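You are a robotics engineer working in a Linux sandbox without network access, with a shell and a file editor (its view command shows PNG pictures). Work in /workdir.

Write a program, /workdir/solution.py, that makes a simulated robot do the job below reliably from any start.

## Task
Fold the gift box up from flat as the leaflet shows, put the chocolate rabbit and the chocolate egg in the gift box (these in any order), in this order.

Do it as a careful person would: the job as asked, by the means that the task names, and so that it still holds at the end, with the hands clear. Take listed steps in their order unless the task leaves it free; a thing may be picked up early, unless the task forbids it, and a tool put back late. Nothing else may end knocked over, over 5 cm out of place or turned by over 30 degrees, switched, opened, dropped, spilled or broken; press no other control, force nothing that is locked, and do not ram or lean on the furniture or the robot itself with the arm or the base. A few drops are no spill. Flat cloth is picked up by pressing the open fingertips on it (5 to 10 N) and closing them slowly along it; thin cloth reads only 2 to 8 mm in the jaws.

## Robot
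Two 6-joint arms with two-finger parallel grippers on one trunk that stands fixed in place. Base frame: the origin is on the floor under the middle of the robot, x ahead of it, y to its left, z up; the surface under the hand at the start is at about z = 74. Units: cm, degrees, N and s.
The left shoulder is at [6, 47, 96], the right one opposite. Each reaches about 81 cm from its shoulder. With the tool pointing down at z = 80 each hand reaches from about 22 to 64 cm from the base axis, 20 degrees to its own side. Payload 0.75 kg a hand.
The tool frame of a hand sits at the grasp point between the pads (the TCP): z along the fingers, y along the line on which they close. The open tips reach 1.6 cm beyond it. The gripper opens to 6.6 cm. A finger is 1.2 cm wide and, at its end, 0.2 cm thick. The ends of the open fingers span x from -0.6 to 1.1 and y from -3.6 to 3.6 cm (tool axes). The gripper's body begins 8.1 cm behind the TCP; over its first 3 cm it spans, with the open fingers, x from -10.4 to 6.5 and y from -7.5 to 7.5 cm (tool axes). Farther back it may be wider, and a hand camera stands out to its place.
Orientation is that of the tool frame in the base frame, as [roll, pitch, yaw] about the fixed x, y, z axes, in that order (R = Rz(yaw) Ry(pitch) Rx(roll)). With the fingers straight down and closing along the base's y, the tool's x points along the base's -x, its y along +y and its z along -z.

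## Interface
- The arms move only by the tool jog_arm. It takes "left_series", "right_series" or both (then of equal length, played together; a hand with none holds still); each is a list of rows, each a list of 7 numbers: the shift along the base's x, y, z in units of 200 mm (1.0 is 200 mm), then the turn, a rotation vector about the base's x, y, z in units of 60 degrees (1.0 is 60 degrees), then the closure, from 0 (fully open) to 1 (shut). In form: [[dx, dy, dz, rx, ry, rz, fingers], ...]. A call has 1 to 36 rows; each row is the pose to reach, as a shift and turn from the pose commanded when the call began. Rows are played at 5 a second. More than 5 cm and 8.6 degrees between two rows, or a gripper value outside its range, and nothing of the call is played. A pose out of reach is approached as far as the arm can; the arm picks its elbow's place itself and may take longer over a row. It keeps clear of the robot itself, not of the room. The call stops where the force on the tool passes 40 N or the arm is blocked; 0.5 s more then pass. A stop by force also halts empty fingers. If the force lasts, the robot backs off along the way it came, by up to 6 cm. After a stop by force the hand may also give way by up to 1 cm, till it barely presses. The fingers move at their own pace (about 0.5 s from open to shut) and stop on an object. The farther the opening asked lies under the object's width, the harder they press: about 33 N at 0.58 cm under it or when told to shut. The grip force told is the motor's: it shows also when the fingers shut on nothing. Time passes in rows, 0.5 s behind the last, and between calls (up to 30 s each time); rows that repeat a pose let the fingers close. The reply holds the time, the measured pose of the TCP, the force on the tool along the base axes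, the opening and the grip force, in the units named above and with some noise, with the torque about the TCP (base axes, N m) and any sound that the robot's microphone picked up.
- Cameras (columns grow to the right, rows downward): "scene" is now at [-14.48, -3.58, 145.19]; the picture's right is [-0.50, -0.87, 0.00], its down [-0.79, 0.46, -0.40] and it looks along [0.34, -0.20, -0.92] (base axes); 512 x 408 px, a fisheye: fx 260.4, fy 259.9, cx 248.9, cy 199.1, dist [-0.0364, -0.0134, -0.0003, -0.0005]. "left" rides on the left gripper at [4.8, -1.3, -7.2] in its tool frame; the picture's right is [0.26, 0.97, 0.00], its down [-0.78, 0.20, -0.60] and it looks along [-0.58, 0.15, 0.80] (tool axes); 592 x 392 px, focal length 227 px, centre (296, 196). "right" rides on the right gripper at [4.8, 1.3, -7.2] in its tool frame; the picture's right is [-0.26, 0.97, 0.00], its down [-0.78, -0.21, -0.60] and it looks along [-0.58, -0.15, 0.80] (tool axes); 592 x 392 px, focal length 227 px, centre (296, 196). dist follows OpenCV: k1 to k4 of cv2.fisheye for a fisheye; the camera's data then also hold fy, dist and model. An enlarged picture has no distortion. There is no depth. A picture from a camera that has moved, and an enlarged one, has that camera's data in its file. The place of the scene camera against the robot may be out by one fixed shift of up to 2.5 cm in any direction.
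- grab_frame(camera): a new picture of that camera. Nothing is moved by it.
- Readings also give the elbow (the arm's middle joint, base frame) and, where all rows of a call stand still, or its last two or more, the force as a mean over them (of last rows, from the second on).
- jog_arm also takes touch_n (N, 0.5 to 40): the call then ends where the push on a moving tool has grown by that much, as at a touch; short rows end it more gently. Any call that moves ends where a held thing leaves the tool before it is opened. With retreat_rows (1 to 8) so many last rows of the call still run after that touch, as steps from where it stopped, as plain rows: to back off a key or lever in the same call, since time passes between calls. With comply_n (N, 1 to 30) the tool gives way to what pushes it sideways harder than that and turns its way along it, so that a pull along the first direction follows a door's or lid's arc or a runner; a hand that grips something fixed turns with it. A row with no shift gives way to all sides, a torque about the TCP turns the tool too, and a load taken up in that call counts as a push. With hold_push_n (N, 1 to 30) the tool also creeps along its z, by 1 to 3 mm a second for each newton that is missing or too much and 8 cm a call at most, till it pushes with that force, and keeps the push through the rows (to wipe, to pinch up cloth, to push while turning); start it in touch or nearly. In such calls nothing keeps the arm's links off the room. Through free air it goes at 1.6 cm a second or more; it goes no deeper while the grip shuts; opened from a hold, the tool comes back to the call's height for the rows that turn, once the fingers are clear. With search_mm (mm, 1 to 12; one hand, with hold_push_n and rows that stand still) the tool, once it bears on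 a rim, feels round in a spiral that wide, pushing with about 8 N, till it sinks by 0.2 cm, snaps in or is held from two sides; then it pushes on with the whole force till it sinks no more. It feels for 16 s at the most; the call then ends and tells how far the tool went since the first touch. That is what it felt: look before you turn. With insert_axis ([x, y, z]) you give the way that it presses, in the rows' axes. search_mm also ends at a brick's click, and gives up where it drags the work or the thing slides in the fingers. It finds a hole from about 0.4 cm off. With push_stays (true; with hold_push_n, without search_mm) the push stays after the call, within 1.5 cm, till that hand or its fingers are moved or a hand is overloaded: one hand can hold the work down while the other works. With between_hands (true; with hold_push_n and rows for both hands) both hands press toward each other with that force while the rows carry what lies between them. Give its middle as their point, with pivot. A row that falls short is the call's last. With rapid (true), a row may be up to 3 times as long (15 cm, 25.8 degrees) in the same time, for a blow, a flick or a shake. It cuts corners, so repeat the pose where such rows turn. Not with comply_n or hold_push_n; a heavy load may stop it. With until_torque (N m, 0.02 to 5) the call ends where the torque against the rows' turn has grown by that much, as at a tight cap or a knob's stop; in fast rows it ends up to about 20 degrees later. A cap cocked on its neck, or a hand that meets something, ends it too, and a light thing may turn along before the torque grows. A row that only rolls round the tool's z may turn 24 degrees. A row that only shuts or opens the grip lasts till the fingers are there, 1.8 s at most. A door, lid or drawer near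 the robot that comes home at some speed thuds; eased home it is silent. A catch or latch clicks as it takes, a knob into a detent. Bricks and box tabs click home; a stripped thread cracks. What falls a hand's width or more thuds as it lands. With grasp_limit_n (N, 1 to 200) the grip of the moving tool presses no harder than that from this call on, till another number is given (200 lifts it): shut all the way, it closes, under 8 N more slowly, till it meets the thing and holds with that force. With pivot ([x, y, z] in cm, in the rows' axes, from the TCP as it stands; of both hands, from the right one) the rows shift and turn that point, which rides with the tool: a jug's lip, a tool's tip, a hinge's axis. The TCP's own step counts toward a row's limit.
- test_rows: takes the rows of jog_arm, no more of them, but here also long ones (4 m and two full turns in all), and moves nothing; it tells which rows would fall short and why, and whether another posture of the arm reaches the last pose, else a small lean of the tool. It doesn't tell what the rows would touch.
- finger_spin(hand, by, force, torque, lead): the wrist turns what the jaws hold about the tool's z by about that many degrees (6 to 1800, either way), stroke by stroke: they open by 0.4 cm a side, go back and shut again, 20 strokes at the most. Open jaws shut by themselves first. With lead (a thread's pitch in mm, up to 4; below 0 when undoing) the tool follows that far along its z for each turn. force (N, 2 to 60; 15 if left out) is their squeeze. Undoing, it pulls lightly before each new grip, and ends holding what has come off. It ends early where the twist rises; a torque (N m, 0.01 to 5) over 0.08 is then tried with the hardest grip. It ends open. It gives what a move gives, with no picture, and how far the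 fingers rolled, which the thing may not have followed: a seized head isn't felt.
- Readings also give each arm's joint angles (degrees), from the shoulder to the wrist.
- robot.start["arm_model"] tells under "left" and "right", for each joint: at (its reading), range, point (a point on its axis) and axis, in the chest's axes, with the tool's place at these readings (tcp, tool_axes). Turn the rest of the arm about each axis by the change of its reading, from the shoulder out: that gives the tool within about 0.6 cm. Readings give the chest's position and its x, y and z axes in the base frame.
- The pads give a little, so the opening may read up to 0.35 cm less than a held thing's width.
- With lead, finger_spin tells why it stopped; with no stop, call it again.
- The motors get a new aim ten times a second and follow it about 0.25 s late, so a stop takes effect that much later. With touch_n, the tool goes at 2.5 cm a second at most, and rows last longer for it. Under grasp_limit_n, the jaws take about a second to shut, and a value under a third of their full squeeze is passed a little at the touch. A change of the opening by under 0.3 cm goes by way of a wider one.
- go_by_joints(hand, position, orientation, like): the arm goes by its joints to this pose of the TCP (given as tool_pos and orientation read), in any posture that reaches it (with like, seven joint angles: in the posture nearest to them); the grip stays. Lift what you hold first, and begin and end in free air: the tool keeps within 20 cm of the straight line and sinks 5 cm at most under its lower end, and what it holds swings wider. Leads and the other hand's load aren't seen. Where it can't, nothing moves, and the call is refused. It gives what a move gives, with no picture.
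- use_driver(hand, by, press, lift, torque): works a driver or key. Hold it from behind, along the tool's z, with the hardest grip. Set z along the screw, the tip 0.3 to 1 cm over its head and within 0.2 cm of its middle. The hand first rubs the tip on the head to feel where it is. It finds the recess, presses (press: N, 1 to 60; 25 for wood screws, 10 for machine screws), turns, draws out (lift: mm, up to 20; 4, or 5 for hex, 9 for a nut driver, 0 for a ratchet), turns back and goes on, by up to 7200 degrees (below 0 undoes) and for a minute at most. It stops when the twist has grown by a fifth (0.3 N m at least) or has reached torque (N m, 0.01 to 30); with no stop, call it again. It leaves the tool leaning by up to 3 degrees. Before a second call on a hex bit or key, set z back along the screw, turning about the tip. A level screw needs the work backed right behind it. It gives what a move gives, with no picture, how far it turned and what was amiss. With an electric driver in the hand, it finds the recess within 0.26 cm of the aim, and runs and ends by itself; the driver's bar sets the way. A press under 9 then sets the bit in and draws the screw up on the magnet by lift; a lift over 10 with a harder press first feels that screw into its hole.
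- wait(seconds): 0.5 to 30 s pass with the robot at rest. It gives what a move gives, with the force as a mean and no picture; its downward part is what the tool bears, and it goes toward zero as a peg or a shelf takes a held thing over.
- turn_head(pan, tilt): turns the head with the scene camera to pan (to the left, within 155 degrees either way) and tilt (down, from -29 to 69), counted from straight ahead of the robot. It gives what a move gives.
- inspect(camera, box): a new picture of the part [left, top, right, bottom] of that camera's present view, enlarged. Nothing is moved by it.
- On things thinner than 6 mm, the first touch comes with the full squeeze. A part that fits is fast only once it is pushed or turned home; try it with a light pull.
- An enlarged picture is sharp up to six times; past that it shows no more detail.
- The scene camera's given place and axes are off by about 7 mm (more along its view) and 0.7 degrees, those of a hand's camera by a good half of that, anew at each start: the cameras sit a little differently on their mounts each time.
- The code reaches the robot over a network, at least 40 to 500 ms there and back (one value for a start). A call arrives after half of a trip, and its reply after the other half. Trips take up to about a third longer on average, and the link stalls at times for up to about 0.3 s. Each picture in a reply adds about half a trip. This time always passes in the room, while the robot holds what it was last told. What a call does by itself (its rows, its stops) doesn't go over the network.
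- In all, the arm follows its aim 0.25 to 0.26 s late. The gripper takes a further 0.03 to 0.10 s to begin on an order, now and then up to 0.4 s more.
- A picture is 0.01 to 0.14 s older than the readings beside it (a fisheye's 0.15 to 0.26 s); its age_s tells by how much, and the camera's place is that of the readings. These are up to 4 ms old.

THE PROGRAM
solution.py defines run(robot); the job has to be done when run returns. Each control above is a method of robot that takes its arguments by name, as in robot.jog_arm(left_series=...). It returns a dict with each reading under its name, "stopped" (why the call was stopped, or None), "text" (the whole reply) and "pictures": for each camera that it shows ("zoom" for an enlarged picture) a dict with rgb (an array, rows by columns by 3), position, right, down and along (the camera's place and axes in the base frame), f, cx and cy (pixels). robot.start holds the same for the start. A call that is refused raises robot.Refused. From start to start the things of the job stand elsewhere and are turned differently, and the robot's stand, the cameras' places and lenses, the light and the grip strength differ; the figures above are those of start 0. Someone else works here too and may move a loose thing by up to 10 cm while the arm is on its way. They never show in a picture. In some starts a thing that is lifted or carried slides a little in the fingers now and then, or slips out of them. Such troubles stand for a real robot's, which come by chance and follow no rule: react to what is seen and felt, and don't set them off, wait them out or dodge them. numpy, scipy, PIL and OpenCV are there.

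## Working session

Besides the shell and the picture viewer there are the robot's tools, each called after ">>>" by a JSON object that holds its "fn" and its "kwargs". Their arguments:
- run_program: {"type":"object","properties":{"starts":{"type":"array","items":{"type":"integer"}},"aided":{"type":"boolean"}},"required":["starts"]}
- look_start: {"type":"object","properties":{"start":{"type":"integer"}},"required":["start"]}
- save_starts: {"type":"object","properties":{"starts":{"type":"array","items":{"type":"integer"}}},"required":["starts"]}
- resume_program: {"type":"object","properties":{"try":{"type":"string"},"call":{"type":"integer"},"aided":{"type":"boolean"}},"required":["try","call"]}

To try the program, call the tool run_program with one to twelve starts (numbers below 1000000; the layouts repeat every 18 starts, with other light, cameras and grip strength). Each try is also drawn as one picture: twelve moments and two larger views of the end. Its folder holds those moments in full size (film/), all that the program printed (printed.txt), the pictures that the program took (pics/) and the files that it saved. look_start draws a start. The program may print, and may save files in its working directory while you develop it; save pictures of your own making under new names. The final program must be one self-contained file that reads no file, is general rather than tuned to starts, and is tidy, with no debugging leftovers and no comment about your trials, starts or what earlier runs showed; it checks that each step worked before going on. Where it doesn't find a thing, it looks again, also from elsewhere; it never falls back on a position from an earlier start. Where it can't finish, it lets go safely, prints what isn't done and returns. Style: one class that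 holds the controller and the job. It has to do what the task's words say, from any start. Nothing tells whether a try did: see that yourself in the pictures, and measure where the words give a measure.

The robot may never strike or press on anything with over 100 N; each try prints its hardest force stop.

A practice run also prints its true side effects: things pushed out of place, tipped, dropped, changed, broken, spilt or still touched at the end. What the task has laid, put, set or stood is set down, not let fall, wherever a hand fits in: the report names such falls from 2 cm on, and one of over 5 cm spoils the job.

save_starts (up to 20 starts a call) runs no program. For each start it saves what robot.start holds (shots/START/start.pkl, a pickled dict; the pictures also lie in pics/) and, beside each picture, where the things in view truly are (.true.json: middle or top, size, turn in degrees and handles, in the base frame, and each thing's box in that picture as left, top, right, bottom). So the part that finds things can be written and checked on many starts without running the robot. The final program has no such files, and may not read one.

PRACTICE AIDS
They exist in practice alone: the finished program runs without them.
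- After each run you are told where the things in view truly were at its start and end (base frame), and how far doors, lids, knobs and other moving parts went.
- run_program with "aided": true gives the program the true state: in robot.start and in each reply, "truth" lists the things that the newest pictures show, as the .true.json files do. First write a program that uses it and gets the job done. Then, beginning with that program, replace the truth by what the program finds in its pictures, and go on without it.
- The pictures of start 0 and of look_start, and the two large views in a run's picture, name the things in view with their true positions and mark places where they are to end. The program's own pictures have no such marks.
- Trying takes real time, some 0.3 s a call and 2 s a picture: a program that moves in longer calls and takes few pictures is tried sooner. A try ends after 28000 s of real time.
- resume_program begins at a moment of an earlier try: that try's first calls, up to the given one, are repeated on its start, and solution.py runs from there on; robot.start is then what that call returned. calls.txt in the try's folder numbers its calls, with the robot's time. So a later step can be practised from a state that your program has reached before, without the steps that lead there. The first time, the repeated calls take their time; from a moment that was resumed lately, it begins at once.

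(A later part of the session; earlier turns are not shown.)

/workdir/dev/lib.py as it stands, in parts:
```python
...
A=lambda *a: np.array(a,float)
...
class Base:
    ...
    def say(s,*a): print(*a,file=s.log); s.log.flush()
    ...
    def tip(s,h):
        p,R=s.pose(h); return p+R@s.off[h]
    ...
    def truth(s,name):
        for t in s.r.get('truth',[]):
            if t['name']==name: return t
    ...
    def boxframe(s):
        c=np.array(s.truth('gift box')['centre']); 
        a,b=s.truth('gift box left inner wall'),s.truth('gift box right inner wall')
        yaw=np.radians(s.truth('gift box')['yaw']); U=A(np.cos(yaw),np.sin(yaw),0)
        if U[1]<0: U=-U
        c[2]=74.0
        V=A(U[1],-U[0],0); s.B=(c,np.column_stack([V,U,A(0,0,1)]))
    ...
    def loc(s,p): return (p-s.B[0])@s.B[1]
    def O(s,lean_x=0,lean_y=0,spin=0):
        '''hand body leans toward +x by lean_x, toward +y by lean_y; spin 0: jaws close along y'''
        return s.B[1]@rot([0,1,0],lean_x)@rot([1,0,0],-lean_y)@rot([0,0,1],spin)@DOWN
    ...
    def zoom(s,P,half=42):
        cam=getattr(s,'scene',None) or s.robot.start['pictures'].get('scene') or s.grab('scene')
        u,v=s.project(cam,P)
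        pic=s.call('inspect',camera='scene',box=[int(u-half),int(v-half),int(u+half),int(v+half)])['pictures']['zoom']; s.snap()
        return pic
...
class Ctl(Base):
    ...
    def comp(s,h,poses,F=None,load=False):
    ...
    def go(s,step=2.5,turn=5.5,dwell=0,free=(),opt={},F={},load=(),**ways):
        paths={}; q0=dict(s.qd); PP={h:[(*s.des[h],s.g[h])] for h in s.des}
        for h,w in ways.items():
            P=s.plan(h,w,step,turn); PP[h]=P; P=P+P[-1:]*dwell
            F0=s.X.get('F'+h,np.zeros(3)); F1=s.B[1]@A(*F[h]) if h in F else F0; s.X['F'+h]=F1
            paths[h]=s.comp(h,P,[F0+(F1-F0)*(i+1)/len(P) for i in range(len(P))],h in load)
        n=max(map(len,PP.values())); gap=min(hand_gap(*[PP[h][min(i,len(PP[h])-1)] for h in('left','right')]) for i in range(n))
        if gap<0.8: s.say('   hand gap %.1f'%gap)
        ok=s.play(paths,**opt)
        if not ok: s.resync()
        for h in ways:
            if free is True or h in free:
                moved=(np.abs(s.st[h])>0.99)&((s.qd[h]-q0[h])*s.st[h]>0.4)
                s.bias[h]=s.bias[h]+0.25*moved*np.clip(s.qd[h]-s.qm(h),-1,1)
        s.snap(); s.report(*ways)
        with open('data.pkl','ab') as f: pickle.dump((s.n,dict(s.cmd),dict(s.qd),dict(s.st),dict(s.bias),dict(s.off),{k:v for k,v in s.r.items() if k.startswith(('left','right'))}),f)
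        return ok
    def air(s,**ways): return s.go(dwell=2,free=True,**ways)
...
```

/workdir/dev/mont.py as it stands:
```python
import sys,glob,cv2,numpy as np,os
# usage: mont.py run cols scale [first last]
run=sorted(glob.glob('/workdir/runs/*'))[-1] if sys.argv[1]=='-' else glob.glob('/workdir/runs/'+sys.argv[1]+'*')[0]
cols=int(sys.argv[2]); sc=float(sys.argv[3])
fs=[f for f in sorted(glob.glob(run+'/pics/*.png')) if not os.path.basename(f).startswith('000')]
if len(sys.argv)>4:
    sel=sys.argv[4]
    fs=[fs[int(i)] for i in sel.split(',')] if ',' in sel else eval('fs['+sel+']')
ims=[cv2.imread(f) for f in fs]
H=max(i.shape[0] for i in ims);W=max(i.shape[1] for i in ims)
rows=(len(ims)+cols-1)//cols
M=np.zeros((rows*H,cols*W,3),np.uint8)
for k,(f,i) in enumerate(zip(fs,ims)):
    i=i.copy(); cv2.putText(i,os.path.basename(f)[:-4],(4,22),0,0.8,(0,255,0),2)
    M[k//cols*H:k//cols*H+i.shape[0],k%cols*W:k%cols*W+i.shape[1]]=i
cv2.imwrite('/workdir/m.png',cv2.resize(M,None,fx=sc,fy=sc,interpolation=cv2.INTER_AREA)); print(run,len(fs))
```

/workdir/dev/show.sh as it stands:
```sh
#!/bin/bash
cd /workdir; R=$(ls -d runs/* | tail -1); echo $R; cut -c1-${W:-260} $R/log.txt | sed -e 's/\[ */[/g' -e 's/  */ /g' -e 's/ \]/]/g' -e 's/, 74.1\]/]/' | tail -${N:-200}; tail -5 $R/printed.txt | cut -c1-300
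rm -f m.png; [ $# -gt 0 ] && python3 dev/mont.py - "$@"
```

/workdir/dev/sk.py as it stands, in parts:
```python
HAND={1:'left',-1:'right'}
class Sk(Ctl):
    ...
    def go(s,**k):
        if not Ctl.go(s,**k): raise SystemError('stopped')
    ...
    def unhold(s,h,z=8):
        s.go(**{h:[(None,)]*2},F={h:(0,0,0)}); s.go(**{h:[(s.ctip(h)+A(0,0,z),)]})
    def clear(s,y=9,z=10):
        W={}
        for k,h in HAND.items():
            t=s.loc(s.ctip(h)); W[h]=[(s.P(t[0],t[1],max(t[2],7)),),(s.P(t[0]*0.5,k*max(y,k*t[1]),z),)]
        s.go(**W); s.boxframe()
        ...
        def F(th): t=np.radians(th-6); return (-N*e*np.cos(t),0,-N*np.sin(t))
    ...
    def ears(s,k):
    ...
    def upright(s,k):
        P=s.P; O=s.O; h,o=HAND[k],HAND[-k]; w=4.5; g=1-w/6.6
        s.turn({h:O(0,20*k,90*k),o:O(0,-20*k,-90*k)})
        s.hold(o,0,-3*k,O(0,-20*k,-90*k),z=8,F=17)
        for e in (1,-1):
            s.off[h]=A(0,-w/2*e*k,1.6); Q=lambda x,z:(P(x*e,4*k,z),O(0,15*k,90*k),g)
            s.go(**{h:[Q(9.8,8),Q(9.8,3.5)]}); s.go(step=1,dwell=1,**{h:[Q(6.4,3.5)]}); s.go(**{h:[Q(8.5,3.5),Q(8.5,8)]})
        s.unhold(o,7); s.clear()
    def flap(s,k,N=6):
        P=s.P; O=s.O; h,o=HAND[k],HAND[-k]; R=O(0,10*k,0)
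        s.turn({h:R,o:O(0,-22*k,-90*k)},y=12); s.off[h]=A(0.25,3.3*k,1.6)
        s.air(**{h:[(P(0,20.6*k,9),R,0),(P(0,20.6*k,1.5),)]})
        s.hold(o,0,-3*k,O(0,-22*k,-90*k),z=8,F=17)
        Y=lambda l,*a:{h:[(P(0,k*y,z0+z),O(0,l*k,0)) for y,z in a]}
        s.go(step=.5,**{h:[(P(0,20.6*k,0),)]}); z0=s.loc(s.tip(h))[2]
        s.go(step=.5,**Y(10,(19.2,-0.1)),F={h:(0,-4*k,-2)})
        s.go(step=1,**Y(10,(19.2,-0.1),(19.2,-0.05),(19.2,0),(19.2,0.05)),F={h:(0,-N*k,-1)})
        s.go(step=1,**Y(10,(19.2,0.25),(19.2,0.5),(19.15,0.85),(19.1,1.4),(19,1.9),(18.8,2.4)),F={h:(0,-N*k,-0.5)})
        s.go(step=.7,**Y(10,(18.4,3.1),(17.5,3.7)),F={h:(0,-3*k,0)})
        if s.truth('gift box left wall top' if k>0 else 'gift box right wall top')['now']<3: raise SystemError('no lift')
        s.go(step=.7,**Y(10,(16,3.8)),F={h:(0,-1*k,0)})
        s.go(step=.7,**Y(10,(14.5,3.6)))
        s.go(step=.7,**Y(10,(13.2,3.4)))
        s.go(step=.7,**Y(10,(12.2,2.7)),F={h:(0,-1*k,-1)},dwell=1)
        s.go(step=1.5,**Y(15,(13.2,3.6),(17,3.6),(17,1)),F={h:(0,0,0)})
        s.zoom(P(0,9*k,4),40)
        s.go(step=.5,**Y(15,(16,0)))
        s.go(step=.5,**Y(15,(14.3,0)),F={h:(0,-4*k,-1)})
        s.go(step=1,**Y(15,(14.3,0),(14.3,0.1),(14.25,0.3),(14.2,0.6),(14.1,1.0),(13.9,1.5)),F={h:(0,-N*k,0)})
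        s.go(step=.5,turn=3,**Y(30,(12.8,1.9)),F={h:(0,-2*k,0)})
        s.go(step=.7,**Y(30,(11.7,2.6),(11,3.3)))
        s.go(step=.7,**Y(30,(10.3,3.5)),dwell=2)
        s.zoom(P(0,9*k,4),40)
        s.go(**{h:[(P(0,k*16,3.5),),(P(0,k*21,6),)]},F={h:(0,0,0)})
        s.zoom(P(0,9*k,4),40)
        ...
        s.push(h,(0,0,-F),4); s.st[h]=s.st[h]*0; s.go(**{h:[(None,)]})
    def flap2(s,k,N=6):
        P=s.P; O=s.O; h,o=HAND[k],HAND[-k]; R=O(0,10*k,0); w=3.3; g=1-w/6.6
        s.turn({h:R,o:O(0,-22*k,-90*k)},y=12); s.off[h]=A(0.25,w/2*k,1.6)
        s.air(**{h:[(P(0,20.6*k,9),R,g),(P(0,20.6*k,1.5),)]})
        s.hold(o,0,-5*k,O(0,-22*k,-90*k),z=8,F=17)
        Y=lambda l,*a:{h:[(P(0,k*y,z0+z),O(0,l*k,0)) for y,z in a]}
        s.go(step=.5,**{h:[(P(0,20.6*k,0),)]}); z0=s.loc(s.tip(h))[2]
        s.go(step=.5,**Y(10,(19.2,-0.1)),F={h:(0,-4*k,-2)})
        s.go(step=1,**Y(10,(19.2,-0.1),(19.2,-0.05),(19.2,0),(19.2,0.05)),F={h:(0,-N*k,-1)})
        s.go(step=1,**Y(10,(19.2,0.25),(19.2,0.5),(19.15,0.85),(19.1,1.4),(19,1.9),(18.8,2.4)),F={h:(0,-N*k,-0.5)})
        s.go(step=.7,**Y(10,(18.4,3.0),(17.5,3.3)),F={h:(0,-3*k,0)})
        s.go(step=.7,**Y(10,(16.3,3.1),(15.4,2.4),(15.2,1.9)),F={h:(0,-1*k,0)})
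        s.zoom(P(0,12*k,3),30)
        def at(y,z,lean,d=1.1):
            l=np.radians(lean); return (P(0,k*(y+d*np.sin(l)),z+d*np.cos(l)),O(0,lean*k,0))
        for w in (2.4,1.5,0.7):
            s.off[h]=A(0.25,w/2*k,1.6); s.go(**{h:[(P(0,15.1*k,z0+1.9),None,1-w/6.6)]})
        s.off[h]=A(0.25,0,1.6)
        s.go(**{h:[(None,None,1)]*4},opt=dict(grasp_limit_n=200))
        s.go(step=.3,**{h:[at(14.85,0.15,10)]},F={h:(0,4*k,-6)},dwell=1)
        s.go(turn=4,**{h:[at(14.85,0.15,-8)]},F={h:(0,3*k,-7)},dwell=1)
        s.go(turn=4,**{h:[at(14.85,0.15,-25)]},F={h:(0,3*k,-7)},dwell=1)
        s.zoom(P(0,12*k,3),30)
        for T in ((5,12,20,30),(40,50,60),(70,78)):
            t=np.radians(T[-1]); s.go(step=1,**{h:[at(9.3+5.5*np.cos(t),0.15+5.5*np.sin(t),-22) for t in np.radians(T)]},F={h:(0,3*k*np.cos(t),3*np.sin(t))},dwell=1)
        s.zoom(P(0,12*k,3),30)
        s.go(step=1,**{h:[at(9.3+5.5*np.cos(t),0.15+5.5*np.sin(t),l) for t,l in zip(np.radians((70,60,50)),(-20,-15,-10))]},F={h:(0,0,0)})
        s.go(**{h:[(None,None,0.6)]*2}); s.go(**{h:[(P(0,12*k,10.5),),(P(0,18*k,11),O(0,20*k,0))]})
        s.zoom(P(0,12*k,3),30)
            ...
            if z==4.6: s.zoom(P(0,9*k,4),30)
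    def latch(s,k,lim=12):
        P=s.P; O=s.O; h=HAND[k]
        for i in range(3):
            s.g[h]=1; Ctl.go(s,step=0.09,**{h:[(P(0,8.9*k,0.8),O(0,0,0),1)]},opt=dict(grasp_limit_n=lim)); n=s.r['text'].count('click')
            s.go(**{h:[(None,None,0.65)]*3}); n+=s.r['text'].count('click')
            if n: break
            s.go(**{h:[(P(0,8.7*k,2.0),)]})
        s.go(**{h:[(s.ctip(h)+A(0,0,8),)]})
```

```bash
cd /workdir
tail -1 runs/055_start0/calls.txt
python3 - <<'E'
t=open('dev/sk.py').read()
a=t.index("        s.go(step=.3,**{h:[at(14.85,0.15,10)]}"); b=t.index("    def latch")
t=t[:a]+'''        for T,l in (((12,20,30),8),((40,50,60),2),((70,80),-8)):
            t=np.radians(T[-1]); s.go(step=1,**{h:[at(9.3+5.4*np.cos(t),0.15+5.4*np.sin(t),l) for t in np.radians(T)]},F={h:(0,1*k*np.cos(t),1*np.sin(t))},dwell=1)
        s.go(**{h:[(None,)]*15})
        s.go(step=1,**{h:[at(9.3+5.4*np.cos(t),0.15+5.4*np.sin(t),l) for t,l in zip(np.radians((70,60,50)),(-4,0,5))]},F={h:(0,0,0)})
        s.go(**{h:[(None,None,0.6)]*2}); s.go(**{h:[(P(0,13.8*k,10.5),),(P(0,19*k,11),O(0,20*k,0))]})
        s.zoom(P(0,12*k,3),30)
    def roll2(s,k):
        P=s.P; O=s.O; h,o=HAND[k],HAND[-k]
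        s.off[h]=A(0.25,0,1.6)
        def Q(y,z,lean,w):
            l=np.radians(lean); return (P(0,k*(y+w/2*np.cos(l)),z-w/2*np.sin(l)),O(0,lean*k,0),1-w/6.6)
        def T(y,z,lean,yo=9.65): return Q(y,z,lean,(yo-y)/np.cos(np.radians(lean)))
        s.air(**{h:[Q(17.5,10,33,4.4),Q(16.5,6.4,33,4.4)]})
        for y in (11,8.5,7,5.95): s.go(step=1,dwell=1,**{h:[Q(y,6.6,33,4.4)]})
        s.zoom(P(0,9*k,4),30)
        for y,z,l in ((5.7,5.2,28),(5.5,4.2,24),(5.6,3.2,20),(6.0,2.4,15),(6.6,1.8,10),(7.2,1.6,5)):
            s.go(step=0.6,turn=3,dwell=1,**{h:[T(y,z,l)]})
'''+t[b:]
open('dev/sk.py','w').write(t)
E
cat > dev/e7.py <<'E'
def run(robot):
    s=Sk(robot,('055',86)); s.boxframe(); P=s.P; O=s.O
    try:
        s.ears(1); s.ears(-1); s.upright(1); s.flap2(1); s.roll2(1); s.latch(1)
        s.unhold('right',8); s.clear(); s.flap2(-1); s.roll2(-1); s.latch(-1); s.unhold('left',8); s.zoom(P(0,0,2))
    except SystemError as e: s.say('ERR',e)
E
cat dev/lib.py dev/sk.py dev/e7.py > solution.py
```

```text
86 242.1 s jog_arm
```

>>> {"fn": "resume_program", "kwargs": {"try": "055_start0", "call": 86, "aided": true}}

```text
start 0: the program ran to its end; ended at 558 s after 164 calls; force stops 0; side effects: none; picture: runs/056_start0/film.png
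truly, at the start (base frame, cm): gift box middle [39.7, -4.1, 74.1], turned -96.0 degrees; chocolate rabbit middle [58.6, 19.6, 77.9], turned 77.0 degrees; gift box inside top [40.1, -4.1, 74.3], turned -96.0 degrees; chocolate egg middle [34.7, -43.0, 75.5], turned 110.0 degrees; gift box left front ear middle [32.5, 8.4, 74.1], turned to 0.0 degrees (shut 90.0, open 0.0); gift box left wall top middle [41.2, 10.3, 74.1], turned to 0.0 degrees (shut 90.0, open 0.0); gift box left outer wall middle [40.9, 7.6, 74.1], turned to 0.0 degrees (shut 90.0, open 0.0); gift box left inner wall middle [41.5, 13.0, 74.1], turned to 0.0 degrees (shut 90.0, open 0.0); gift box right inner wall middle [37.8, -21.1, 74.1], turned to 0.0 degrees (shut 90.0, open 0.0); gift box right wall top middle [38.1, -18.5, 74.1], turned to 0.0 degrees (shut 90.0, open 0.0); gift box front wall middle [31.1, -3.2, 74.1], turned to 0.0 degrees (shut 90.0, open 0.0); gift box right back ear middle [46.8, -16.6, 74.1], turned to 0.0 degrees (shut 90.0, open 0.0); gift box left back ear middle [49.3, 6.7, 74.1], turned to 0.0 degrees (shut 90.0, open 0.0); gift box right outer wall middle [38.4, -15.7, 74.1], turned to 0.0 degrees (shut 90.0, open 0.0); gift box right front ear middle [30.0, -14.8, 74.1], turned to 0.0 degrees (shut 90.0, open 0.0); gift box back wall middle [48.2, -5.0, 74.1], turned to -0.0 degrees (shut 90.0, open 0.0)
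truly, at the end (base frame, cm): gift box middle [38.0, 4.6, 74.1], turned -87.0 degrees; chocolate rabbit middle [58.6, 19.6, 77.9], turned 77.0 degrees; gift box inside top [38.4, 4.6, 74.3], turned -87.0 degrees; chocolate egg middle [34.7, -43.0, 75.5], turned 110.0 degrees; gift box left back ear middle [41.6, 14.1, 77.0], turned to 82.9 degrees (shut 90.0, open 0.0); gift box left front ear middle [33.6, 13.7, 76.8], turned to 82.5 degrees (shut 90.0, open 0.0); gift box right back ear middle [42.7, -5.1, 76.9], turned to 70.9 degrees (shut 90.0, open 0.0); gift box right front ear middle [34.6, -5.1, 76.8], turned to 79.0 degrees (shut 90.0, open 0.0); gift box front wall middle [31.5, 4.2, 76.5], turned to 80.3 degrees (shut 90.0, open 0.0); gift box left outer wall middle [37.4, 16.3, 74.2], turned to 0.7 degrees (shut 90.0, open 0.0); gift box back wall middle [44.7, 4.9, 76.5], turned to 77.1 degrees (shut 90.0, open 0.0); gift box right outer wall middle [38.6, -7.2, 74.2], turned to 0.5 degrees (shut 90.0, open 0.0); gift box left wall top middle [37.3, 19.0, 74.2], turned to -0.1 degrees (shut 90.0, open 0.0); gift box right wall top middle [38.8, -9.9, 74.2], turned to -0.5 degrees (shut 90.0, open 0.0); gift box right inner wall middle [38.9, -12.6, 74.2], turned to -0.5 degrees (shut 90.0, open 0.0); gift box left inner wall middle [37.1, 21.7, 74.2], turned to -0.5 degrees (shut 90.0, open 0.0)
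truly, parts that move: gift box left front ear turns from 90 (shut) to 0 (open) degrees: 0 at the start, -10.6 to 161.9 on the way, 82.5 at the end; gift box left wall top turns from 90 (shut) to 0 (open) degrees: 0 at the start, -0.3 to 8.5 on the way, -0.1 at the end; gift box left outer wall turns from 90 (shut) to 0 (open) degrees: 0 at the start, 0 to 5.8 on the way, 0.7 at the end; gift box left inner wall turns from 90 (shut) to 0 (open) degrees: 0 at the start, -0.6 to 7.9 on the way, -0.5 at the end; gift box right inner wall turns from 90 (shut) to 0 (open) degrees: 0 at the start, -0.5 to 9.9 on the way, -0.5 at the end; gift box right wall top turns from 90 (shut) to 0 (open) degrees: 0 at the start, -0.5 to 0.6 on the way, -0.5 at the end; gift box front wall turns from 90 (shut) to 0 (open) degrees: 0 at the start, 0 to 139.4 on the way, 80.3 at the end; gift box right back ear turns from 90 (shut) to 0 (open) degrees: 0 at the start, 0 to 165.3 on the way, 70.9 at the end
```

```bash
cd /workdir; W=200 N=200 dev/show.sh | grep -E "=|ERR|STOP|gap|lick|slip"
```

```text
#87 l [0. 10. 10.8] e[0. -0. -0.2] F[-9. 10. 1.] w6.6 r [0.2 -10. 11.2] e[0.2 0. 0.2] F[-8. -9. 0.] w0.0 box[37.3, 4.4]-87.0,0 BW=80 FW=83
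#95 l [4.4 12.3 1.5] e[0.2 0.1 0.1] F[16. -9. -8.] w3.6 LBE=41
#96 l [3. 10.4 1.4] e[0.1 0.1 0.] F[15. -9. -8.] w3.6 LBE=82
#97 l [3.9 6.4 1.4] e[-0.1 0.1 0.] F[-9. 12. 6.] w3.6 BW=75 LBE=148
#98 l [4.9 5.8 1.4] e[-0.2 0. 0.] F[-10. 12. 5.] w3.6 BW=73 LBE=163
#100 l [3. 12.4 8.2] e[0.1 -0.1 0.2] F[-1. 1. -10.] w3.6 LBE=88
#102 l [-6.3 12.8 1.5] e[0. -0.1 0.1] F[8. -9. -10.] w3.6 LFE=3
#103 l [-4.2 12.2 1.3] e[-0. -0. -0.1] F[-11. 10. 4.] w3.6 LFE=43
#104 l [-2.8 10.4 1.4] e[0.1 0.1 -0.] F[-11. 10. 4.] w3.6 LFE=82
#105 l [-3.8 6.3 1.5] e[0.2 -0. 0.1] F[-10. 12. 4.] w3.6 FW=77 LBE=107 LFE=147
#106 l [-4.9 5.7 1.5] e[0.2 -0.1 0.1] F[-8. 10. 4.] w3.6 FW=75 LBE=88 LFE=162
#108 l [-2.8 12.4 8.2] e[0.1 -0.1 0.2] F[-0. -0. -10.] w3.6 LBE=69 LFE=87
#120 r [4.7 -12.3 1.6] e[0.5 -0.1 0.2] F[21. 14. -7.] w3.6 BW=78
#122 r [4.3 -6.2 1.5] e[0.3 0.1 0.1] F[-7. -8. 4.] w3.6 BW=75
#123 r [5.3 -5.8 1.5] e[0.2 0. 0.1] F[-14. -17. 4.] w3.6 BW=74
#125 r [3.2 -12.6 8.3] e[0.3 -0.1 0.3] F[3. 3. -7.] w3.6 RBE=90
#127 r [-6.2 -12.8 1.7] e[0.1 0.1 0.3] F[10. 10. -8.] w3.6 RFE=4
#128 r [-4.4 -12.2 1.4] e[-0.2 0. 0.] F[-12. -13. 4.] w3.6 FW=84 RFE=36
#129 r [-2.8 -10.3 1.5] e[0.1 -0. 0.1] F[-14. -13. 3.] w3.6 RFE=82
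#130 r [-3.8 -6.3 1.5] e[0.2 0. 0.1] F[-14. -17. 4.] w3.6 FW=76 RBE=107 RFE=149
#131 r [-4.8 -5.8 1.5] e[0.3 0. 0.1] F[-12. -14. 3.] w3.6 RBE=90 RFE=164
#133 r [-2.7 -12.6 8.2] e[0.2 -0.1 0.2] F[9. 7. -6.] w3.6 RBE=71 RFE=89
 hand gap 0.1
#143 l [6.6 3.9 3.6] e[0.2 -0.1 0.1] F[16. -14. -6.] w4.5 BW=86
#144 l [8.8 4.1 8.1] e[0.3 0.1 0.1] F[-2. 0. -9.] w4.5 BW=81
 hand gap 0.1
#146 l [-6.5 3.9 3.6] e[-0.1 -0.1 0.1] F[-11. 11. 3.] w4.5 FW=87
#147 l [-8.4 3.9 8.2] e[0.1 -0.1 0.2] F[1. 1. -9.] w4.5 FW=84
#155 r [0.1 -4.9 0.5] e[0.1 0.1 0.2] F[9. 12. 21.] w0.0 box[37.7, 4.8]-87.0,0 RFE=88
#160 l [0.1 18.8 2.4] e[0.1 0. 0.] F[-2. 10. -11.] w3.4 box[37.7, 4.6]-87.0,0 LIW=8 LOW=6 LWT=8
#161 l [0.1 17.2 3.4] e[0.1 -0.3 0.1] F[-11. 10. 3.] w3.3 LIW=-1 LOW=1 LWT=-0
#186 l [-0. 8.1 1.6] e[-0. -0. 0.1] F[-11. 13. 5.] w3.1 LBE=72
#187 l [0.2 8.4 1.7] e[0.2 -0. 0.2] F[-11. 13. 4.] w2.5 BW=77 LBE=75
#188 l [-0.1 8.5 1.3] e[-0.1 -0.4 0.5] F[-11. 11. 10.] w0.2 LBE=87 LFE=93
#189 l [-0.1 8.5 1.3] e[-0.1 -0.4 0.5] F[-3. 4. -1.] w2.3 LBE=86 LFE=87
#191 l [0. 8.7 1.6] e[0. -0.2 0.8] F[-1. -3. 16.] w0.2 LFE=91
#192 l [-0. 8.7 1.6] e[-0. -0.2 0.8] F[-4. 4. -0.] w2.3 LFE=87
#194 l [0.2 8.2 2.] e[0.2 -0.7 1.2] F[3. -10. 19.] w0.1 LBE=91 LFE=96
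#195 l [0.2 8.1 2.] e[0.2 -0.8 1.2] F[-3. 4. -1.] w2.4 FW=82 LBE=84 LFE=86
#204 l [-0.3 5.2 0.4] e[-0.3 0.2 0.1] F[-8. 10. 8.] w0.0 LFE=83
#210 r [0.4 -18.9 2.7] e[0.4 -0.1 0.2] F[-3. -11. -7.] w3.4 box[37.9, 4.7]-87.0,0 RIW=10 ROW=5
#211 r [-0.1 -17. 3.5] e[-0.1 0.5 0.1] F[-13. -13. 3.] w3.3 RIW=-0 ROW=0
#236 r [0. -8.1 1.7] e[0. 0. 0.1] F[-14. -17. 4.] w3.1 RBE=74
#237 r [0. -8.4 1.7] e[0. 0.1 0.2] F[-14. -18. 3.] w2.5 BW=75 RBE=77
#238 r [-0. -8.6 1.3] e[-0. 0.3 0.5] F[-16. -19. 8.] w0.2 RBE=86 RFE=94
#239 r [-0.1 -8.7 1.1] e[-0.1 0.2 0.3] F[-16. -18. 4.] w2.3 RBE=81 RFE=89
#241 r [0.2 -8.3 2.] e[0.2 0.6 1.2] F[0. 6. 16.] w0.0 RBE=87 RFE=95
#242 r [0.2 -8.5 1.7] e[0.2 0.4 0.9] F[1. 5. 14.] w2.4 BW=77 RBE=72 RFE=81
#243 r [0.1 -8.7 2.1] e[0.1 -0. 0.1] F[-2. -5. -8.] w2.3 RFE=79
#245 r [0.2 -9.1 0.8] e[0.2 -0.2 -0.] F[3. 1. 5.] w2.3 RBE=61
#246 r [-0. -8.9 2.] e[-0. -0.2 0.] F[-2. -5. -8.] w2.3 FW=80 RBE=70
```

```bash
cd /workdir; python3 - <<'E'
t=open('dev/sk.py').read()
a=t.index("        s.go(step=1,**Y(10,(19.2,0.25)",t.index("def flap2")); b=t.index("        s.zoom(P(0,12*k,3),30)",a)
t=t[:a]+'''        s.go(step=1,**{h:[(P(0,k*y,z0+z),O(0,l*k,0)) for y,z,l in ((19.2,.25,10),(19.2,.5,10),(19.15,.85,11),(19.05,1.3,14),(18.8,1.8,18),(18.4,2.2,22),(17.8,2.5,24),(17.2,2.6,24))]},F={h:(0,-N*k,-0.5)})
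        s.go(step=.7,**Y(10,(15.5,2.3),(15.2,1.9)),F={h:(0,-1*k,0)})
'''+t[b:]
t=t.replace("def flap2(s,k,N=6)","def flap2(s,k,N=7)")
t=t.replace("""        for w in (2.4,1.5,0.7):""","""        if s.truth('gift box left wall top' if k>0 else 'gift box right wall top')['now']<10: raise SystemError('no lift')
        for w in (2.4,1.5,0.7):""")
open('dev/sk.py','w').write(t)
E
cat > dev/e7.py <<'E'
def run(robot):
    s=Sk(robot,('056',150)); s.boxframe(); P=s.P; O=s.O
    try:
        s.flap2(1); s.roll2(1); s.latch(1)
        s.unhold('right',8); s.clear(); s.flap2(-1); s.roll2(-1); s.latch(-1); s.unhold('left',8); s.zoom(P(0,0,2))
    except SystemError as e: s.say('ERR',e)
E
cat dev/lib.py dev/sk.py dev/e7.py > solution.py; grep -E "^#(14[89]|15[012]) " runs/056_start0/log.txt | cut -c1-120
```

```text
#148 r [ 0.1 -2.9  0.5] e[0.1 0.1 0.2] F[ 2.  2. -0.] w0.0  box[37.6, 4.7, 74.1]-87.0,0
#149 r [ 0.1 -2.9  7.5] e[0.1 0.1 0.2] F[-2. -3. -9.] w0.0 
#150 l [-4.2  8.9 10. ] e[ 0.  -0.1 -0. ] F[ 11. -13.  -6.] w4.5 r [ 0.3 -9.  10.3] e[ 0.3 -0.   0.3] F[14. 15. -3.] w0.
#151 l [ 0.1 11.9 10.9] e[ 0.1 -0.1 -0.1] F[-7.  8.  0.] w4.5 r [  0.2 -12.1  11.3] e[ 0.2 -0.1  0.3] F[14. 11. -4.] w0.
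#152 l [ 0.  20.7  1.2] e[ 0.   0.1 -0.3] F[ 4. -3.  7.] w3.3 
```

>>> {"fn": "resume_program", "kwargs": {"try": "056_start0", "call": 150, "aided": true}}

```text
start 0: the program ran to its end; ended at 388 s after 11 calls; force stops 1, the hardest at 40 N; side effects: favour is still touched; picture: runs/057_start0/film.png
truly, at the start (base frame, cm): gift box middle [39.7, -4.1, 74.1], turned -96.0 degrees; chocolate rabbit middle [58.6, 19.6, 77.9], turned 77.0 degrees; gift box inside top [40.1, -4.1, 74.3], turned -96.0 degrees; chocolate egg middle [34.7, -43.0, 75.5], turned 110.0 degrees; gift box left front ear middle [32.5, 8.4, 74.1], turned to 0.0 degrees (shut 90.0, open 0.0); gift box left wall top middle [41.2, 10.3, 74.1], turned to 0.0 degrees (shut 90.0, open 0.0); gift box left outer wall middle [40.9, 7.6, 74.1], turned to 0.0 degrees (shut 90.0, open 0.0); gift box left inner wall middle [41.5, 13.0, 74.1], turned to 0.0 degrees (shut 90.0, open 0.0); gift box right inner wall middle [37.8, -21.1, 74.1], turned to 0.0 degrees (shut 90.0, open 0.0); gift box right wall top middle [38.1, -18.5, 74.1], turned to 0.0 degrees (shut 90.0, open 0.0); gift box front wall middle [31.1, -3.2, 74.1], turned to 0.0 degrees (shut 90.0, open 0.0); gift box right back ear middle [46.8, -16.6, 74.1], turned to 0.0 degrees (shut 90.0, open 0.0); gift box left back ear middle [49.3, 6.7, 74.1], turned to 0.0 degrees (shut 90.0, open 0.0); gift box right outer wall middle [38.4, -15.7, 74.1], turned to 0.0 degrees (shut 90.0, open 0.0); gift box right front ear middle [30.0, -14.8, 74.1], turned to 0.0 degrees (shut 90.0, open 0.0); gift box back wall middle [48.2, -5.0, 74.1], turned to -0.0 degrees (shut 90.0, open 0.0)
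truly, at the end (base frame, cm): gift box middle [38.1, 3.0, 74.1], turned -87.0 degrees; chocolate rabbit middle [58.6, 19.6, 77.9], turned 77.0 degrees; gift box inside top [38.5, 3.0, 74.3], turned -87.0 degrees; chocolate egg middle [34.7, -43.0, 75.5], turned 110.0 degrees; gift box left inner wall middle [37.3, 20.1, 74.3], turned to 3.5 degrees (shut 90.0, open 0.0); gift box left wall top middle [37.4, 17.5, 74.2], turned to -0.0 degrees (shut 90.0, open 0.0); gift box right front ear middle [34.7, -6.3, 76.7], turned to 86.0 degrees (shut 90.0, open 0.0); gift box left outer wall middle [37.5, 14.7, 74.2], turned to 0.1 degrees (shut 90.0, open 0.0); gift box right back ear middle [42.5, -6.6, 76.8], turned to 72.1 degrees (shut 90.0, open 0.0); gift box right outer wall middle [38.6, -8.7, 74.2], turned to 0.4 degrees (shut 90.0, open 0.0); gift box front wall middle [31.6, 2.7, 76.6], turned to 83.3 degrees (shut 90.0, open 0.0); gift box left back ear middle [41.6, 13.1, 76.8], turned to 70.6 degrees (shut 90.0, open 0.0); gift box back wall middle [44.6, 3.3, 76.5], turned to 80.4 degrees (shut 90.0, open 0.0); gift box right wall top middle [38.7, -11.5, 74.2], turned to 0.3 degrees (shut 90.0, open 0.0); gift box right inner wall middle [38.8, -14.2, 74.2], turned to -0.0 degrees (shut 90.0, open 0.0); leaflet middle [69.3, -11.6, 87.3], turned -99.0 degrees
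truly, parts that move: gift box left front ear turns from 90 (shut) to 0 (open) degrees: 0 at the start, -1 to 161.3 on the way, 86.4 at the end; gift box left wall top turns from 90 (shut) to 0 (open) degrees: 0 at the start, 0 to 13.4 on the way, -0 at the end; gift box left outer wall turns from 90 (shut) to 0 (open) degrees: 0 at the start, -0.1 to 0.1 on the way, 0.1 at the end; gift box left inner wall turns from 90 (shut) to 0 (open) degrees: 0 at the start, 0 to 18.1 on the way, 3.5 at the end; gift box right inner wall turns from 90 (shut) to 0 (open) degrees: 0 at the start, 0 to 0 on the way, -0 at the end; gift box right wall top turns from 90 (shut) to 0 (open) degrees: 0 at the start, 0 to 0.6 on the way, 0.3 at the end; gift box front wall turns from 90 (shut) to 0 (open) degrees: 0 at the start, 0 to 88.9 on the way, 83.3 at the end; gift box right back ear turns from 90 (shut) to 0 (open) degrees: 0 at the start, -1.2 to 167.3 on the way, 72.1 at the end
```

```bash
cd /workdir; W=200 N=200 dev/show.sh | grep -E "=|ERR|STOP|gap|lick|slip"
```

```text
#151 l [0.1 11.9 11.] e[0.1 -0.1 -0.] F[-10. 11. 0.] w4.5 r [0.2 -12.1 11.3] e[0.2 -0.1 0.3] F[14. 12. -4.] w0.0 box[37.4, 4.3]-87.0,0 BW=81 FW=84 LBE=70 LFE=87 RBE=72 RFE=90
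#154 r [0. -4.9 0.5] e[0. 0.1 0.2] F[-13. -14. 8.] w0.0 box[37.5, 4.4]-87.0,0 RFE=87
#160 l [0.5 18.1 2.6] e[0.5 0.9 0.] F[-12. 27. 12.] w3.5 box[37.7, 3.9]-87.0,0 LIW=18 LWT=13
STOP stopped in row 4 (right hand): the force on the tool passed its limit at 40 N (the readings are from after the stop); the commanded pose is now the measured one []
#161 l [0.7 17.1 1.7] e[0. 0. 0.] F[9. -8. -5.] w3.3 box[38.1, 3.0]-87.0,0 LIW=4 LWT=-0 stops so far: 1, the hardest at 40 N
ERR stopped
```

```bash
cd /workdir; python3 - <<'E'
t=open('dev/lib.py').read()
t=t.replace("""F1=s.B[1]@A(*F[h]) if h in F else F0; s.X['F'+h]=F1
            paths[h]=s.comp(h,P,[F0+(F1-F0)*(i+1)/len(P) for i in range(len(P))],h in load)""","""F1=A(*F[h])@s.B[1].T if h in F else F0
            FF=[F0+(F1-F0)*(i+1)/len(P) for i in range(len(P))] if F1.ndim==1 else [F1[min(i,len(F1)-1)] for i in range(len(P))]; s.X['F'+h]=FF[-1]
            paths[h]=s.comp(h,P,FF,h in load)""")
open('dev/lib.py','w').write(t)
t=open('dev/sk.py').read()
a=t.index("        s.go(step=1,**{h:[(P(0,k*y,z0+z),O(0,l*k,0)) for y,z,l"); b=t.index("        s.zoom(P(0,12*k,3),30)",a)
t=t[:a]+'''        y0=k*s.loc(s.tip(h))[1]; T=np.radians((2,5,9,14,20,27,34,41,48,55,60))
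        s.go(step=1,dwell=10,**{h:[(P(0,k*(y0-4.85+4.85*np.cos(t)),z0+4.85*np.sin(t)),) for t in T]},F={h:[(0,-N*k*np.cos(t-.1),-N*np.sin(t-.1)) for t in T]})
        s.go(**Y(10,(19,4.5)),F={h:(0,0,0)})
        s.go(step=1.5,**Y(15,(21,3),(20.3,0.3)))
        s.go(step=.7,**Y(15,(17.5,0.3),(16.2,1.7)),F={h:(0,-1*k,0)})
        s.go(step=.7,**Y(10,(15.2,1.9)),F={h:(0,-1*k,0)})
'''+t[b:]
t=t.replace("""['now']<10: raise SystemError('no lift')
        for w""","""['now']<-10: raise SystemError('no lift')
        for w""")
open('dev/sk.py','w').write(t)
E
cat dev/lib.py dev/sk.py dev/e7.py > solution.py
```

```text
(no output)
```

>>> {"fn": "resume_program", "kwargs": {"try": "056_start0", "call": 150, "aided": true}}

```text
start 0: the program ran to its end; ended at 575 s after 105 calls; force stops 0; side effects: none; picture: runs/058_start0/film.png
truly, at the start (base frame, cm): gift box middle [39.7, -4.1, 74.1], turned -96.0 degrees; chocolate rabbit middle [58.6, 19.6, 77.9], turned 77.0 degrees; gift box inside top [40.1, -4.1, 74.3], turned -96.0 degrees; chocolate egg middle [34.7, -43.0, 75.5], turned 110.0 degrees; gift box left front ear middle [32.5, 8.4, 74.1], turned to 0.0 degrees (shut 90.0, open 0.0); gift box left wall top middle [41.2, 10.3, 74.1], turned to 0.0 degrees (shut 90.0, open 0.0); gift box left outer wall middle [40.9, 7.6, 74.1], turned to 0.0 degrees (shut 90.0, open 0.0); gift box left inner wall middle [41.5, 13.0, 74.1], turned to 0.0 degrees (shut 90.0, open 0.0); gift box right inner wall middle [37.8, -21.1, 74.1], turned to 0.0 degrees (shut 90.0, open 0.0); gift box right wall top middle [38.1, -18.5, 74.1], turned to 0.0 degrees (shut 90.0, open 0.0); gift box front wall middle [31.1, -3.2, 74.1], turned to 0.0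 degrees (shut 90.0, open 0.0); gift box right back ear middle [46.8, -16.6, 74.1], turned to 0.0 degrees (shut 90.0, open 0.0); gift box left back ear middle [49.3, 6.7, 74.1], turned to 0.0 degrees (shut 90.0, open 0.0); gift box right outer wall middle [38.4, -15.7, 74.1], turned to 0.0 degrees (shut 90.0, open 0.0); gift box right front ear middle [30.0, -14.8, 74.1], turned to 0.0 degrees (shut 90.0, open 0.0); gift box back wall middle [48.2, -5.0, 74.1], turned to -0.0 degrees (shut 90.0, open 0.0)
truly, at the end (base frame, cm): gift box middle [36.9, 5.3, 74.1], turned -84.0 degrees; gift box inside top [37.3, 5.3, 74.3], turned -84.0 degrees; chocolate egg middle [34.7, -43.0, 75.5], turned 110.0 degrees; gift box right inner wall middle [38.1, -4.9, 79.9], turned to 37.7 degrees (shut 90.0, open 0.0); gift box left inner wall middle [35.7, 16.6, 79.5], turned to 67.4 degrees (shut 90.0, open 0.0); gift box right wall top middle [38.3, -6.9, 78.2], turned to 56.8 degrees (shut 90.0, open 0.0); gift box left back ear middle [39.8, 14.8, 76.8], turned to 88.0 degrees (shut 90.0, open 0.0); gift box left front ear middle [32.2, 14.1, 76.7], turned to 83.9 degrees (shut 90.0, open 0.0); gift box right outer wall middle [38.1, -5.5, 76.0], turned to 50.2 degrees (shut 90.0, open 0.0); gift box right front ear middle [34.2, -4.1, 76.7], turned to 88.8 degrees (shut 90.0, open 0.0); gift box left outer wall middle [35.7, 16.4, 75.7], turned to 41.3 degrees (shut 90.0, open 0.0); gift box back wall middle [43.4, 6.0, 76.5], turned to 80.6 degrees (shut 90.0, open 0.0); gift box left wall top middle [35.5, 18.3, 77.7], turned to 30.8 degrees (shut 90.0, open 0.0); gift box front wall middle [30.5, 4.6, 76.6], turned to 83.4 degrees (shut 90.0, open 0.0); leaflet middle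 [69.3, -11.6, 87.3], turned -99.0 degrees
truly, parts that move: gift box left front ear turns from 90 (shut) to 0 (open) degrees: 0 at the start, 0 to 124.5 on the way, 83.9 at the end; gift box left wall top turns from 90 (shut) to 0 (open) degrees: 0 at the start, 0 to 59.9 on the way, 30.8 at the end; gift box left outer wall turns from 90 (shut) to 0 (open) degrees: 0 at the start, -0.1 to 93.4 on the way, 41.3 at the end; gift box left inner wall turns from 90 (shut) to 0 (open) degrees: 0 at the start, 0 to 121.1 on the way, 67.4 at the end; gift box right inner wall turns from 90 (shut) to 0 (open) degrees: 0 at the start, 0 to 67.8 on the way, 37.7 at the end; gift box right wall top turns from 90 (shut) to 0 (open) degrees: 0 at the start, 0 to 98.8 on the way, 56.8 at the end; gift box front wall turns from 90 (shut) to 0 (open) degrees: 0 at the start, 0 to 88 on the way, 83.4 at the end; gift box right back ear turns from 90 (shut) to 0 (open) degrees: 0 at the start, 0 to 89.8 on the way, 89.8 at the end
```

```bash
cd /workdir; W=200 N=200 dev/show.sh | grep -E "=|ERR|STOP|gap|lick|slip"
```

```text
#151 l [0.1 11.9 11.] e[0.1 -0.1 -0.] F[-10. 11. -1.] w4.5 r [0.1 -12.1 11.3] e[0.1 -0.1 0.3] F[14. 12. -4.] w0.0 box[37.4, 4.3]-87.0,0 BW=81 FW=84 LFE=87
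#160 l [0.1 17.1 4.2] e[0.1 0.2 0.1] F[-1. 7. -4.] w3.4 box[37.5, 4.3]-87.0,0 LIW=37 LWT=23
#161 l [0.2 19. 4.6] e[0.2 -0. 0.1] F[11. -9. -7.] w3.3 LIW=15 LWT=7
#163 l [0.2 16.3 1.8] e[0.2 0.1 0.1] F[-3. 4. -11.] w3.3 LIW=29 LOW=8 LWT=18
#164 l [0.2 15.4 1.9] e[0.2 0.2 -0.] F[-11. 14. 5.] w3.3 LIW=36 LOW=10 LWT=22
#166 l [0.1 15.2 1.9] e[0.1 0.1 -0.] F[12. -10. -8.] w2.4 LBE=70 LIW=34 LOW=13
#168 l [0.1 15.1 2.] e[0.1 0. 0.1] F[12. -11. -9.] w0.7 LOW=15
#169 l [0.1 14.6 2.1] e[0.1 -0.2 0.1] F[10. -11. -2.] w0.2 box[37.5, 4.4]-87.0,0 LIW=41 LWT=24
#170 l [-0. 13.9 3.8] e[-0. -0.2 -0.1] F[1. -3. -16.] w0.2 box[37.5, 4.4, 74.3]-87.0,1 LIW=32 LOW=30 LWT=18
#171 l [-0. 12.2 5.8] e[-0. 0.2 -0.1] F[-12. 13. -1.] w0.2 box[37.5, 4.4, 74.5]-87.0,2 BW=78 LBE=79 LIW=20 LOW=54 LWT=12 ROW=2
#172 l [-0.1 10.3 6.4] e[-0.1 0.2 -0.1] F[-11. 17. -0.] w0.2 box[37.5, 4.4, 74.4]-87.0,2 LBE=86 LIW=12 LOW=76 LWT=8
#174 l [-0.1 12.7 5.2] e[-0.1 -0.2 -0.2] F[12. -18. -11.] w0.2 box[37.4, 4.3, 74.3]-86.0,1 LIW=23 LOW=50 LWT=11
#175 l [0.1 12.9 5.5] e[0.1 0. 0.1] F[11. -13. -7.] w2.6 box[37.4, 4.3]-86.0,0 LIW=20 LOW=42
#179 l [0.1 12.9 5.4] e[0.1 0.1 0.] F[-10. 10. 6.] w4.4 LIW=23 LOW=68 LWT=13
#180 l [0.1 10.5 5.5] e[0.1 0.1 0.1] F[-7. 9. 5.] w4.4 LBE=90 LFE=90 LOW=90
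#181 l [0.2 9.1 5.4] e[0.2 0.2 -0.] F[-10. 14. 7.] w4.4 LBE=104 LFE=121 LIW=33 LOW=93 LWT=23
#182 l [0.2 7.9 5.6] e[0.2 0.1 0.2] F[-9. 13. 7.] w4.4 LFE=124 LIW=37 LWT=26
#184 l [0.2 7.5 4.4] e[0.2 -0.1 0.3] F[-11. 10. 6.] w4.4 LFE=112 LIW=42 LWT=46
#185 l [0.2 7.5 3.6] e[0.2 -0.1 0.3] F[-9. 12. 8.] w4.5 LFE=106 LIW=49 LWT=54
#186 l [0.2 7.4 2.7] e[0.2 -0.2 0.3] F[-9. 10. 6.] w4.4 LFE=97 LIW=71 LOW=91 LWT=49
#187 l [0.2 7.6 2.3] e[0.2 -0.2 0.4] F[-10. 10. 7.] w3.8 LFE=90 LIW=85 LWT=47
#188 l [0.1 7.9 1.9] e[0.1 -0.2 0.3] F[-9. 11. 6.] w3.1 BW=79 LIW=100 LOW=88 LWT=45
#189 l [0.1 8.1 1.8] e[0.1 -0.3 0.3] F[-9. 10. 4.] w2.5 LIW=107
#190 l [0.1 8.8 1.3] e[0.1 -0.1 0.5] F[-9. 11. 9.] w1.1 BW=82 LIW=121 LOW=90 LWT=55
#191 l [0.1 8.8 1.2] e[0.1 -0.1 0.4] F[5. -7. 1.] w2.3 LIW=116 LWT=52
#192 l [-0.2 8.6 2.1] e[-0.2 -0.1 0.1] F[-1. -0. -9.] w2.3 LIW=113 LWT=47
#193 l [0.1 8.9 1.5] e[0.1 -0. 0.7] F[3. -6. 19.] w0.8 LIW=120 LWT=60
#194 l [0.1 8.8 1.5] e[0.1 -0.1 0.7] F[5. -7. 1.] w2.4 LIW=114 LWT=52
#195 l [-0. 8.6 2.] e[-0. -0.1 0.] F[-1. 0. -10.] w2.4 LIW=111 LWT=50
#196 l [0. 8.9 1.7] e[0. -0. 0.9] F[-3. -0. 18.] w0.9 box[37.5, 4.3]-86.0,0 LIW=120 LWT=60
#197 l [0. 8.8 1.7] e[0. -0.1 0.9] F[5. -6. 0.] w2.4 LIW=113 LWT=53
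#198 l [0. 8.5 2.1] e[0. -0.2 0.1] F[-1. 2. -9.] w2.4 LIW=109 LOW=89 LWT=49
#199 l [-0.2 8.6 10.1] e[-0.2 -0.1 0.1] F[-1. 1. -10.] w2.3 LFE=87 LIW=71 LOW=53 LWT=33 ROW=1
#205 l [0.1 4.7 2.2] e[0.1 -0.3 0.7] F[-2. 2. 12.] w0.1 LIW=83 LOW=48 LWT=37
#206 l [0.1 4.1 2.] e[0.1 -0.9 1.7] F[-9. 7. 23.] w0.0 LFE=90 LOW=54
#207 l [0.1 4. 1.8] e[0.1 -1. 1.5] F[4. -10. 36.] w0.0 LFE=92 LIW=89 LOW=56 LWT=32
#208 l [0.1 4. 1.8] e[0.1 -1. 1.5] F[2. -9. 26.] w0.0 BW=84 LIW=92 LWT=30
#209 r [0.1 -20.8 0.1] e[0.1 -0.2 0.1] F[2. 1. 8.] w3.3 BW=86 FW=86
#212 r [0. -16.6 4.1] e[0. 0.1 -0.2] F[-11. -14. 4.] w3.3 box[37.5, 4.7]-86.0,0 LFE=100 RIW=16 ROW=7 RWT=33
#213 r [0.2 -18.7 4.8] e[0.2 0.3 0.2] F[14. 11. -5.] w3.3 LIW=93 RIW=5 ROW=-0 RWT=14
#214 r [0.1 -20.3 0.5] e[0.1 0. 0.1] F[-12. -9. 6.] w3.3 RWT=12
#215 r [0.5 -16.5 2.2] e[0.5 -0.3 0.4] F[-2. -9. -4.] w3.4 box[37.6, 4.8]-86.0,0 LFE=103 LOW=57 RIW=16 RWT=33
#216 r [0.2 -15.3 2.1] e[0.2 -0.1 0.1] F[-14. -15. 4.] w3.4 box[37.6, 4.9]-85.0,0 ROW=9 RWT=38
#218 r [0.2 -15.1 2.2] e[0.2 0. 0.2] F[15. 12. -7.] w2.5 LFE=104 RBE=72 RFE=86 ROW=11
#219 r [0.1 -15.1 2.1] e[0.1 0. 0.2] F[15. 13. -7.] w1.5 RIW=15
 (slip stop)
#221 r [0.1 -14.6 2.4] e[0.1 0.5 0.4] F[5. 8. -8.] w0.7 box[37.6, 4.9, 74.2]-86.0,0 RIW=21
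#222 r [0.1 -14.2 2.6] e[0.1 0.6 0.6] F[5. 8. -2.] w0.7 box[37.6, 5.0, 74.3]-86.0,1 BW=87
#223 r [-0.1 -13.6 4.2] e[-0.1 0.5 0.3] F[-2. -0. -11.] w0.2 box[37.5, 5.0, 74.6]-86.0,3 FW=88 LFE=108 LIW=95 LOW=59 LWT=27 RIW=24 ROW=16
#224 r [0.5 -12.9 5.7] e[0.5 -0.9 -0.2] F[-16. -25. 1.] w0.2 box[37.8, 5.1, 75.2]-84.0,6 LFE=109 RIW=18 ROW=18 RWT=47
#225 r [0.5 -10.3 6.9] e[0.5 -0.2 0.4] F[-16. -24. 1.] w0.2 box[37.6, 6.0, 74.9]-82.0,4 BW=85 FW=86 LFE=95 LIW=92 LOW=55 LWT=31 RBE=83 RIW=12 ROW=49 RWT=33
#226 r [0.4 -10.1 6.9] e[0.4 0. 0.3] F[-11. -16. 1.] w0.2 box[37.4, 6.1, 74.8]-83.0,4 LFE=94 ROW=52 RWT=31
#227 r [-0.3 -11.9 5.4] e[-0.3 1. 0.] F[18. 26. -11.] w0.2 box[37.0, 6.0, 74.7]-84.0,3 LFE=89 LIW=90 LOW=53 LWT=32 RIW=18 ROW=31
#228 r [0.3 -12.6 5.7] e[0.3 0.3 0.4] F[14. 15. -7.] w2.6 box[37.0, 6.1, 74.2]-84.0,1 LFE=84 LOW=49 RIW=10 ROW=29 RWT=24
#229 r [0.2 -18.7 11.5] e[0.2 0.3 0.5] F[16. 10. -2.] w2.6 box[37.0, 6.1, 74.2]-84.0,0 ROW=26 RWT=23
#232 r [0.1 -12.8 5.6] e[0.1 0.1 0.2] F[-12. -11. 5.] w4.4 box[37.0, 6.1]-84.0,0 RIW=14 ROW=46 RWT=36
#233 r [0.1 -10.1 5.8] e[0.1 0.2 0.4] F[-12. -12. 7.] w4.4 RBE=86 RIW=16 ROW=66 RWT=43
#234 r [0.1 -8.7 5.8] e[0.1 0.2 0.4] F[-14. -12. 5.] w4.4 box[37.0, 6.2]-84.0,0 RBE=88 RFE=88 ROW=80 RWT=41
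#235 r [0.1 -7.6 5.7] e[0.1 0.2 0.3] F[-13. -12. 5.] w4.4 RBE=90 ROW=90 RWT=37
#237 r [0. -7.1 5.] e[0. 0.6 0.8] F[-14. -12. 7.] w4.5 RFE=90 RIW=20 RWT=57
#238 r [0. -7. 3.9] e[0. 0.5 0.7] F[-15. -13. 7.] w4.5 RWT=85
#239 r [0.2 -6.9 3.4] e[0.2 0.7 0.9] F[-14. -11. 7.] w4.4 RIW=22 ROW=88 RWT=98
#240 r [0.2 -7. 2.9] e[0.2 0.8 1.] F[-14. -12. 7.] w3.9 RIW=40
#241 r [0.1 -7.3 2.5] e[0.1 0.8 1.] F[-12. -12. 6.] w3.2 RIW=59
#242 r [-0. -7.1 2.7] e[-0. 1.3 1.2] F[-11. -8. 5.] w2.6 box[37.0, 6.1]-84.0,0 LOW=46 RIW=60
#243 r [-0.1 -6.8 2.7] e[-0.1 2.1 1.9] F[-12. -7. 12.] w1.8 box[37.0, 6.0]-84.0,0 LWT=35
#244 r [-0. -7.1 2.2] e[-0. 1.8 1.4] F[2. 8. 8.] w2.4 box[37.0, 5.9]-84.0,0 LOW=43
#245 r [-0.2 -7.4 2.6] e[-0.2 1.3 0.6] F[7. 14. -8.] w2.4 box[36.9, 5.7]-84.0,0 LIW=87 LOW=41 RIW=64 RWT=95
#247 r [-0.2 -7.4 2.1] e[-0.2 1.5 1.3] F[-6. 2. 8.] w2.4 box[36.9, 5.5]-84.0,0 LOW=38
#248 r [-0.4 -7.6 2.4] e[-0.4 1.1 0.4] F[-2. 2. -8.] w2.4 box[36.9, 5.4]-84.0,0 LIW=85
#249 r [-0.4 -7.4 2.5] e[-0.4 1.5 1.7] F[6. 16. 17.] w1.9 LOW=37
#250 r [-0.3 -7.6 1.8] e[-0.3 1.3 1.] F[2. 11. 8.] w2.4 box[36.9, 5.2]-84.0,0 LIW=83
#251 r [-0.4 -7.8 2.4] e[-0.4 0.9 0.4] F[-3. 1. -10.] w2.4 RIW=68 RWT=93
#252 r [0. -8.3 10.4] e[0. 0.4 0.4] F[-2. -2. -8.] w2.3 BW=81 FW=84 RIW=38 ROW=50 RWT=57
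#253 l [-0.4 5.1 0.3] e[-0.4 0.1 0.] F[-3. 1. -1.] w0.1 LIW=74 LOW=40 LWT=33
#254 l [0.1 5. 8.3] e[0.1 0. 0.] F[-1. -0. -10.] w0.1 box[36.9, 5.3]-84.0,0 LIW=67 LWT=31
```

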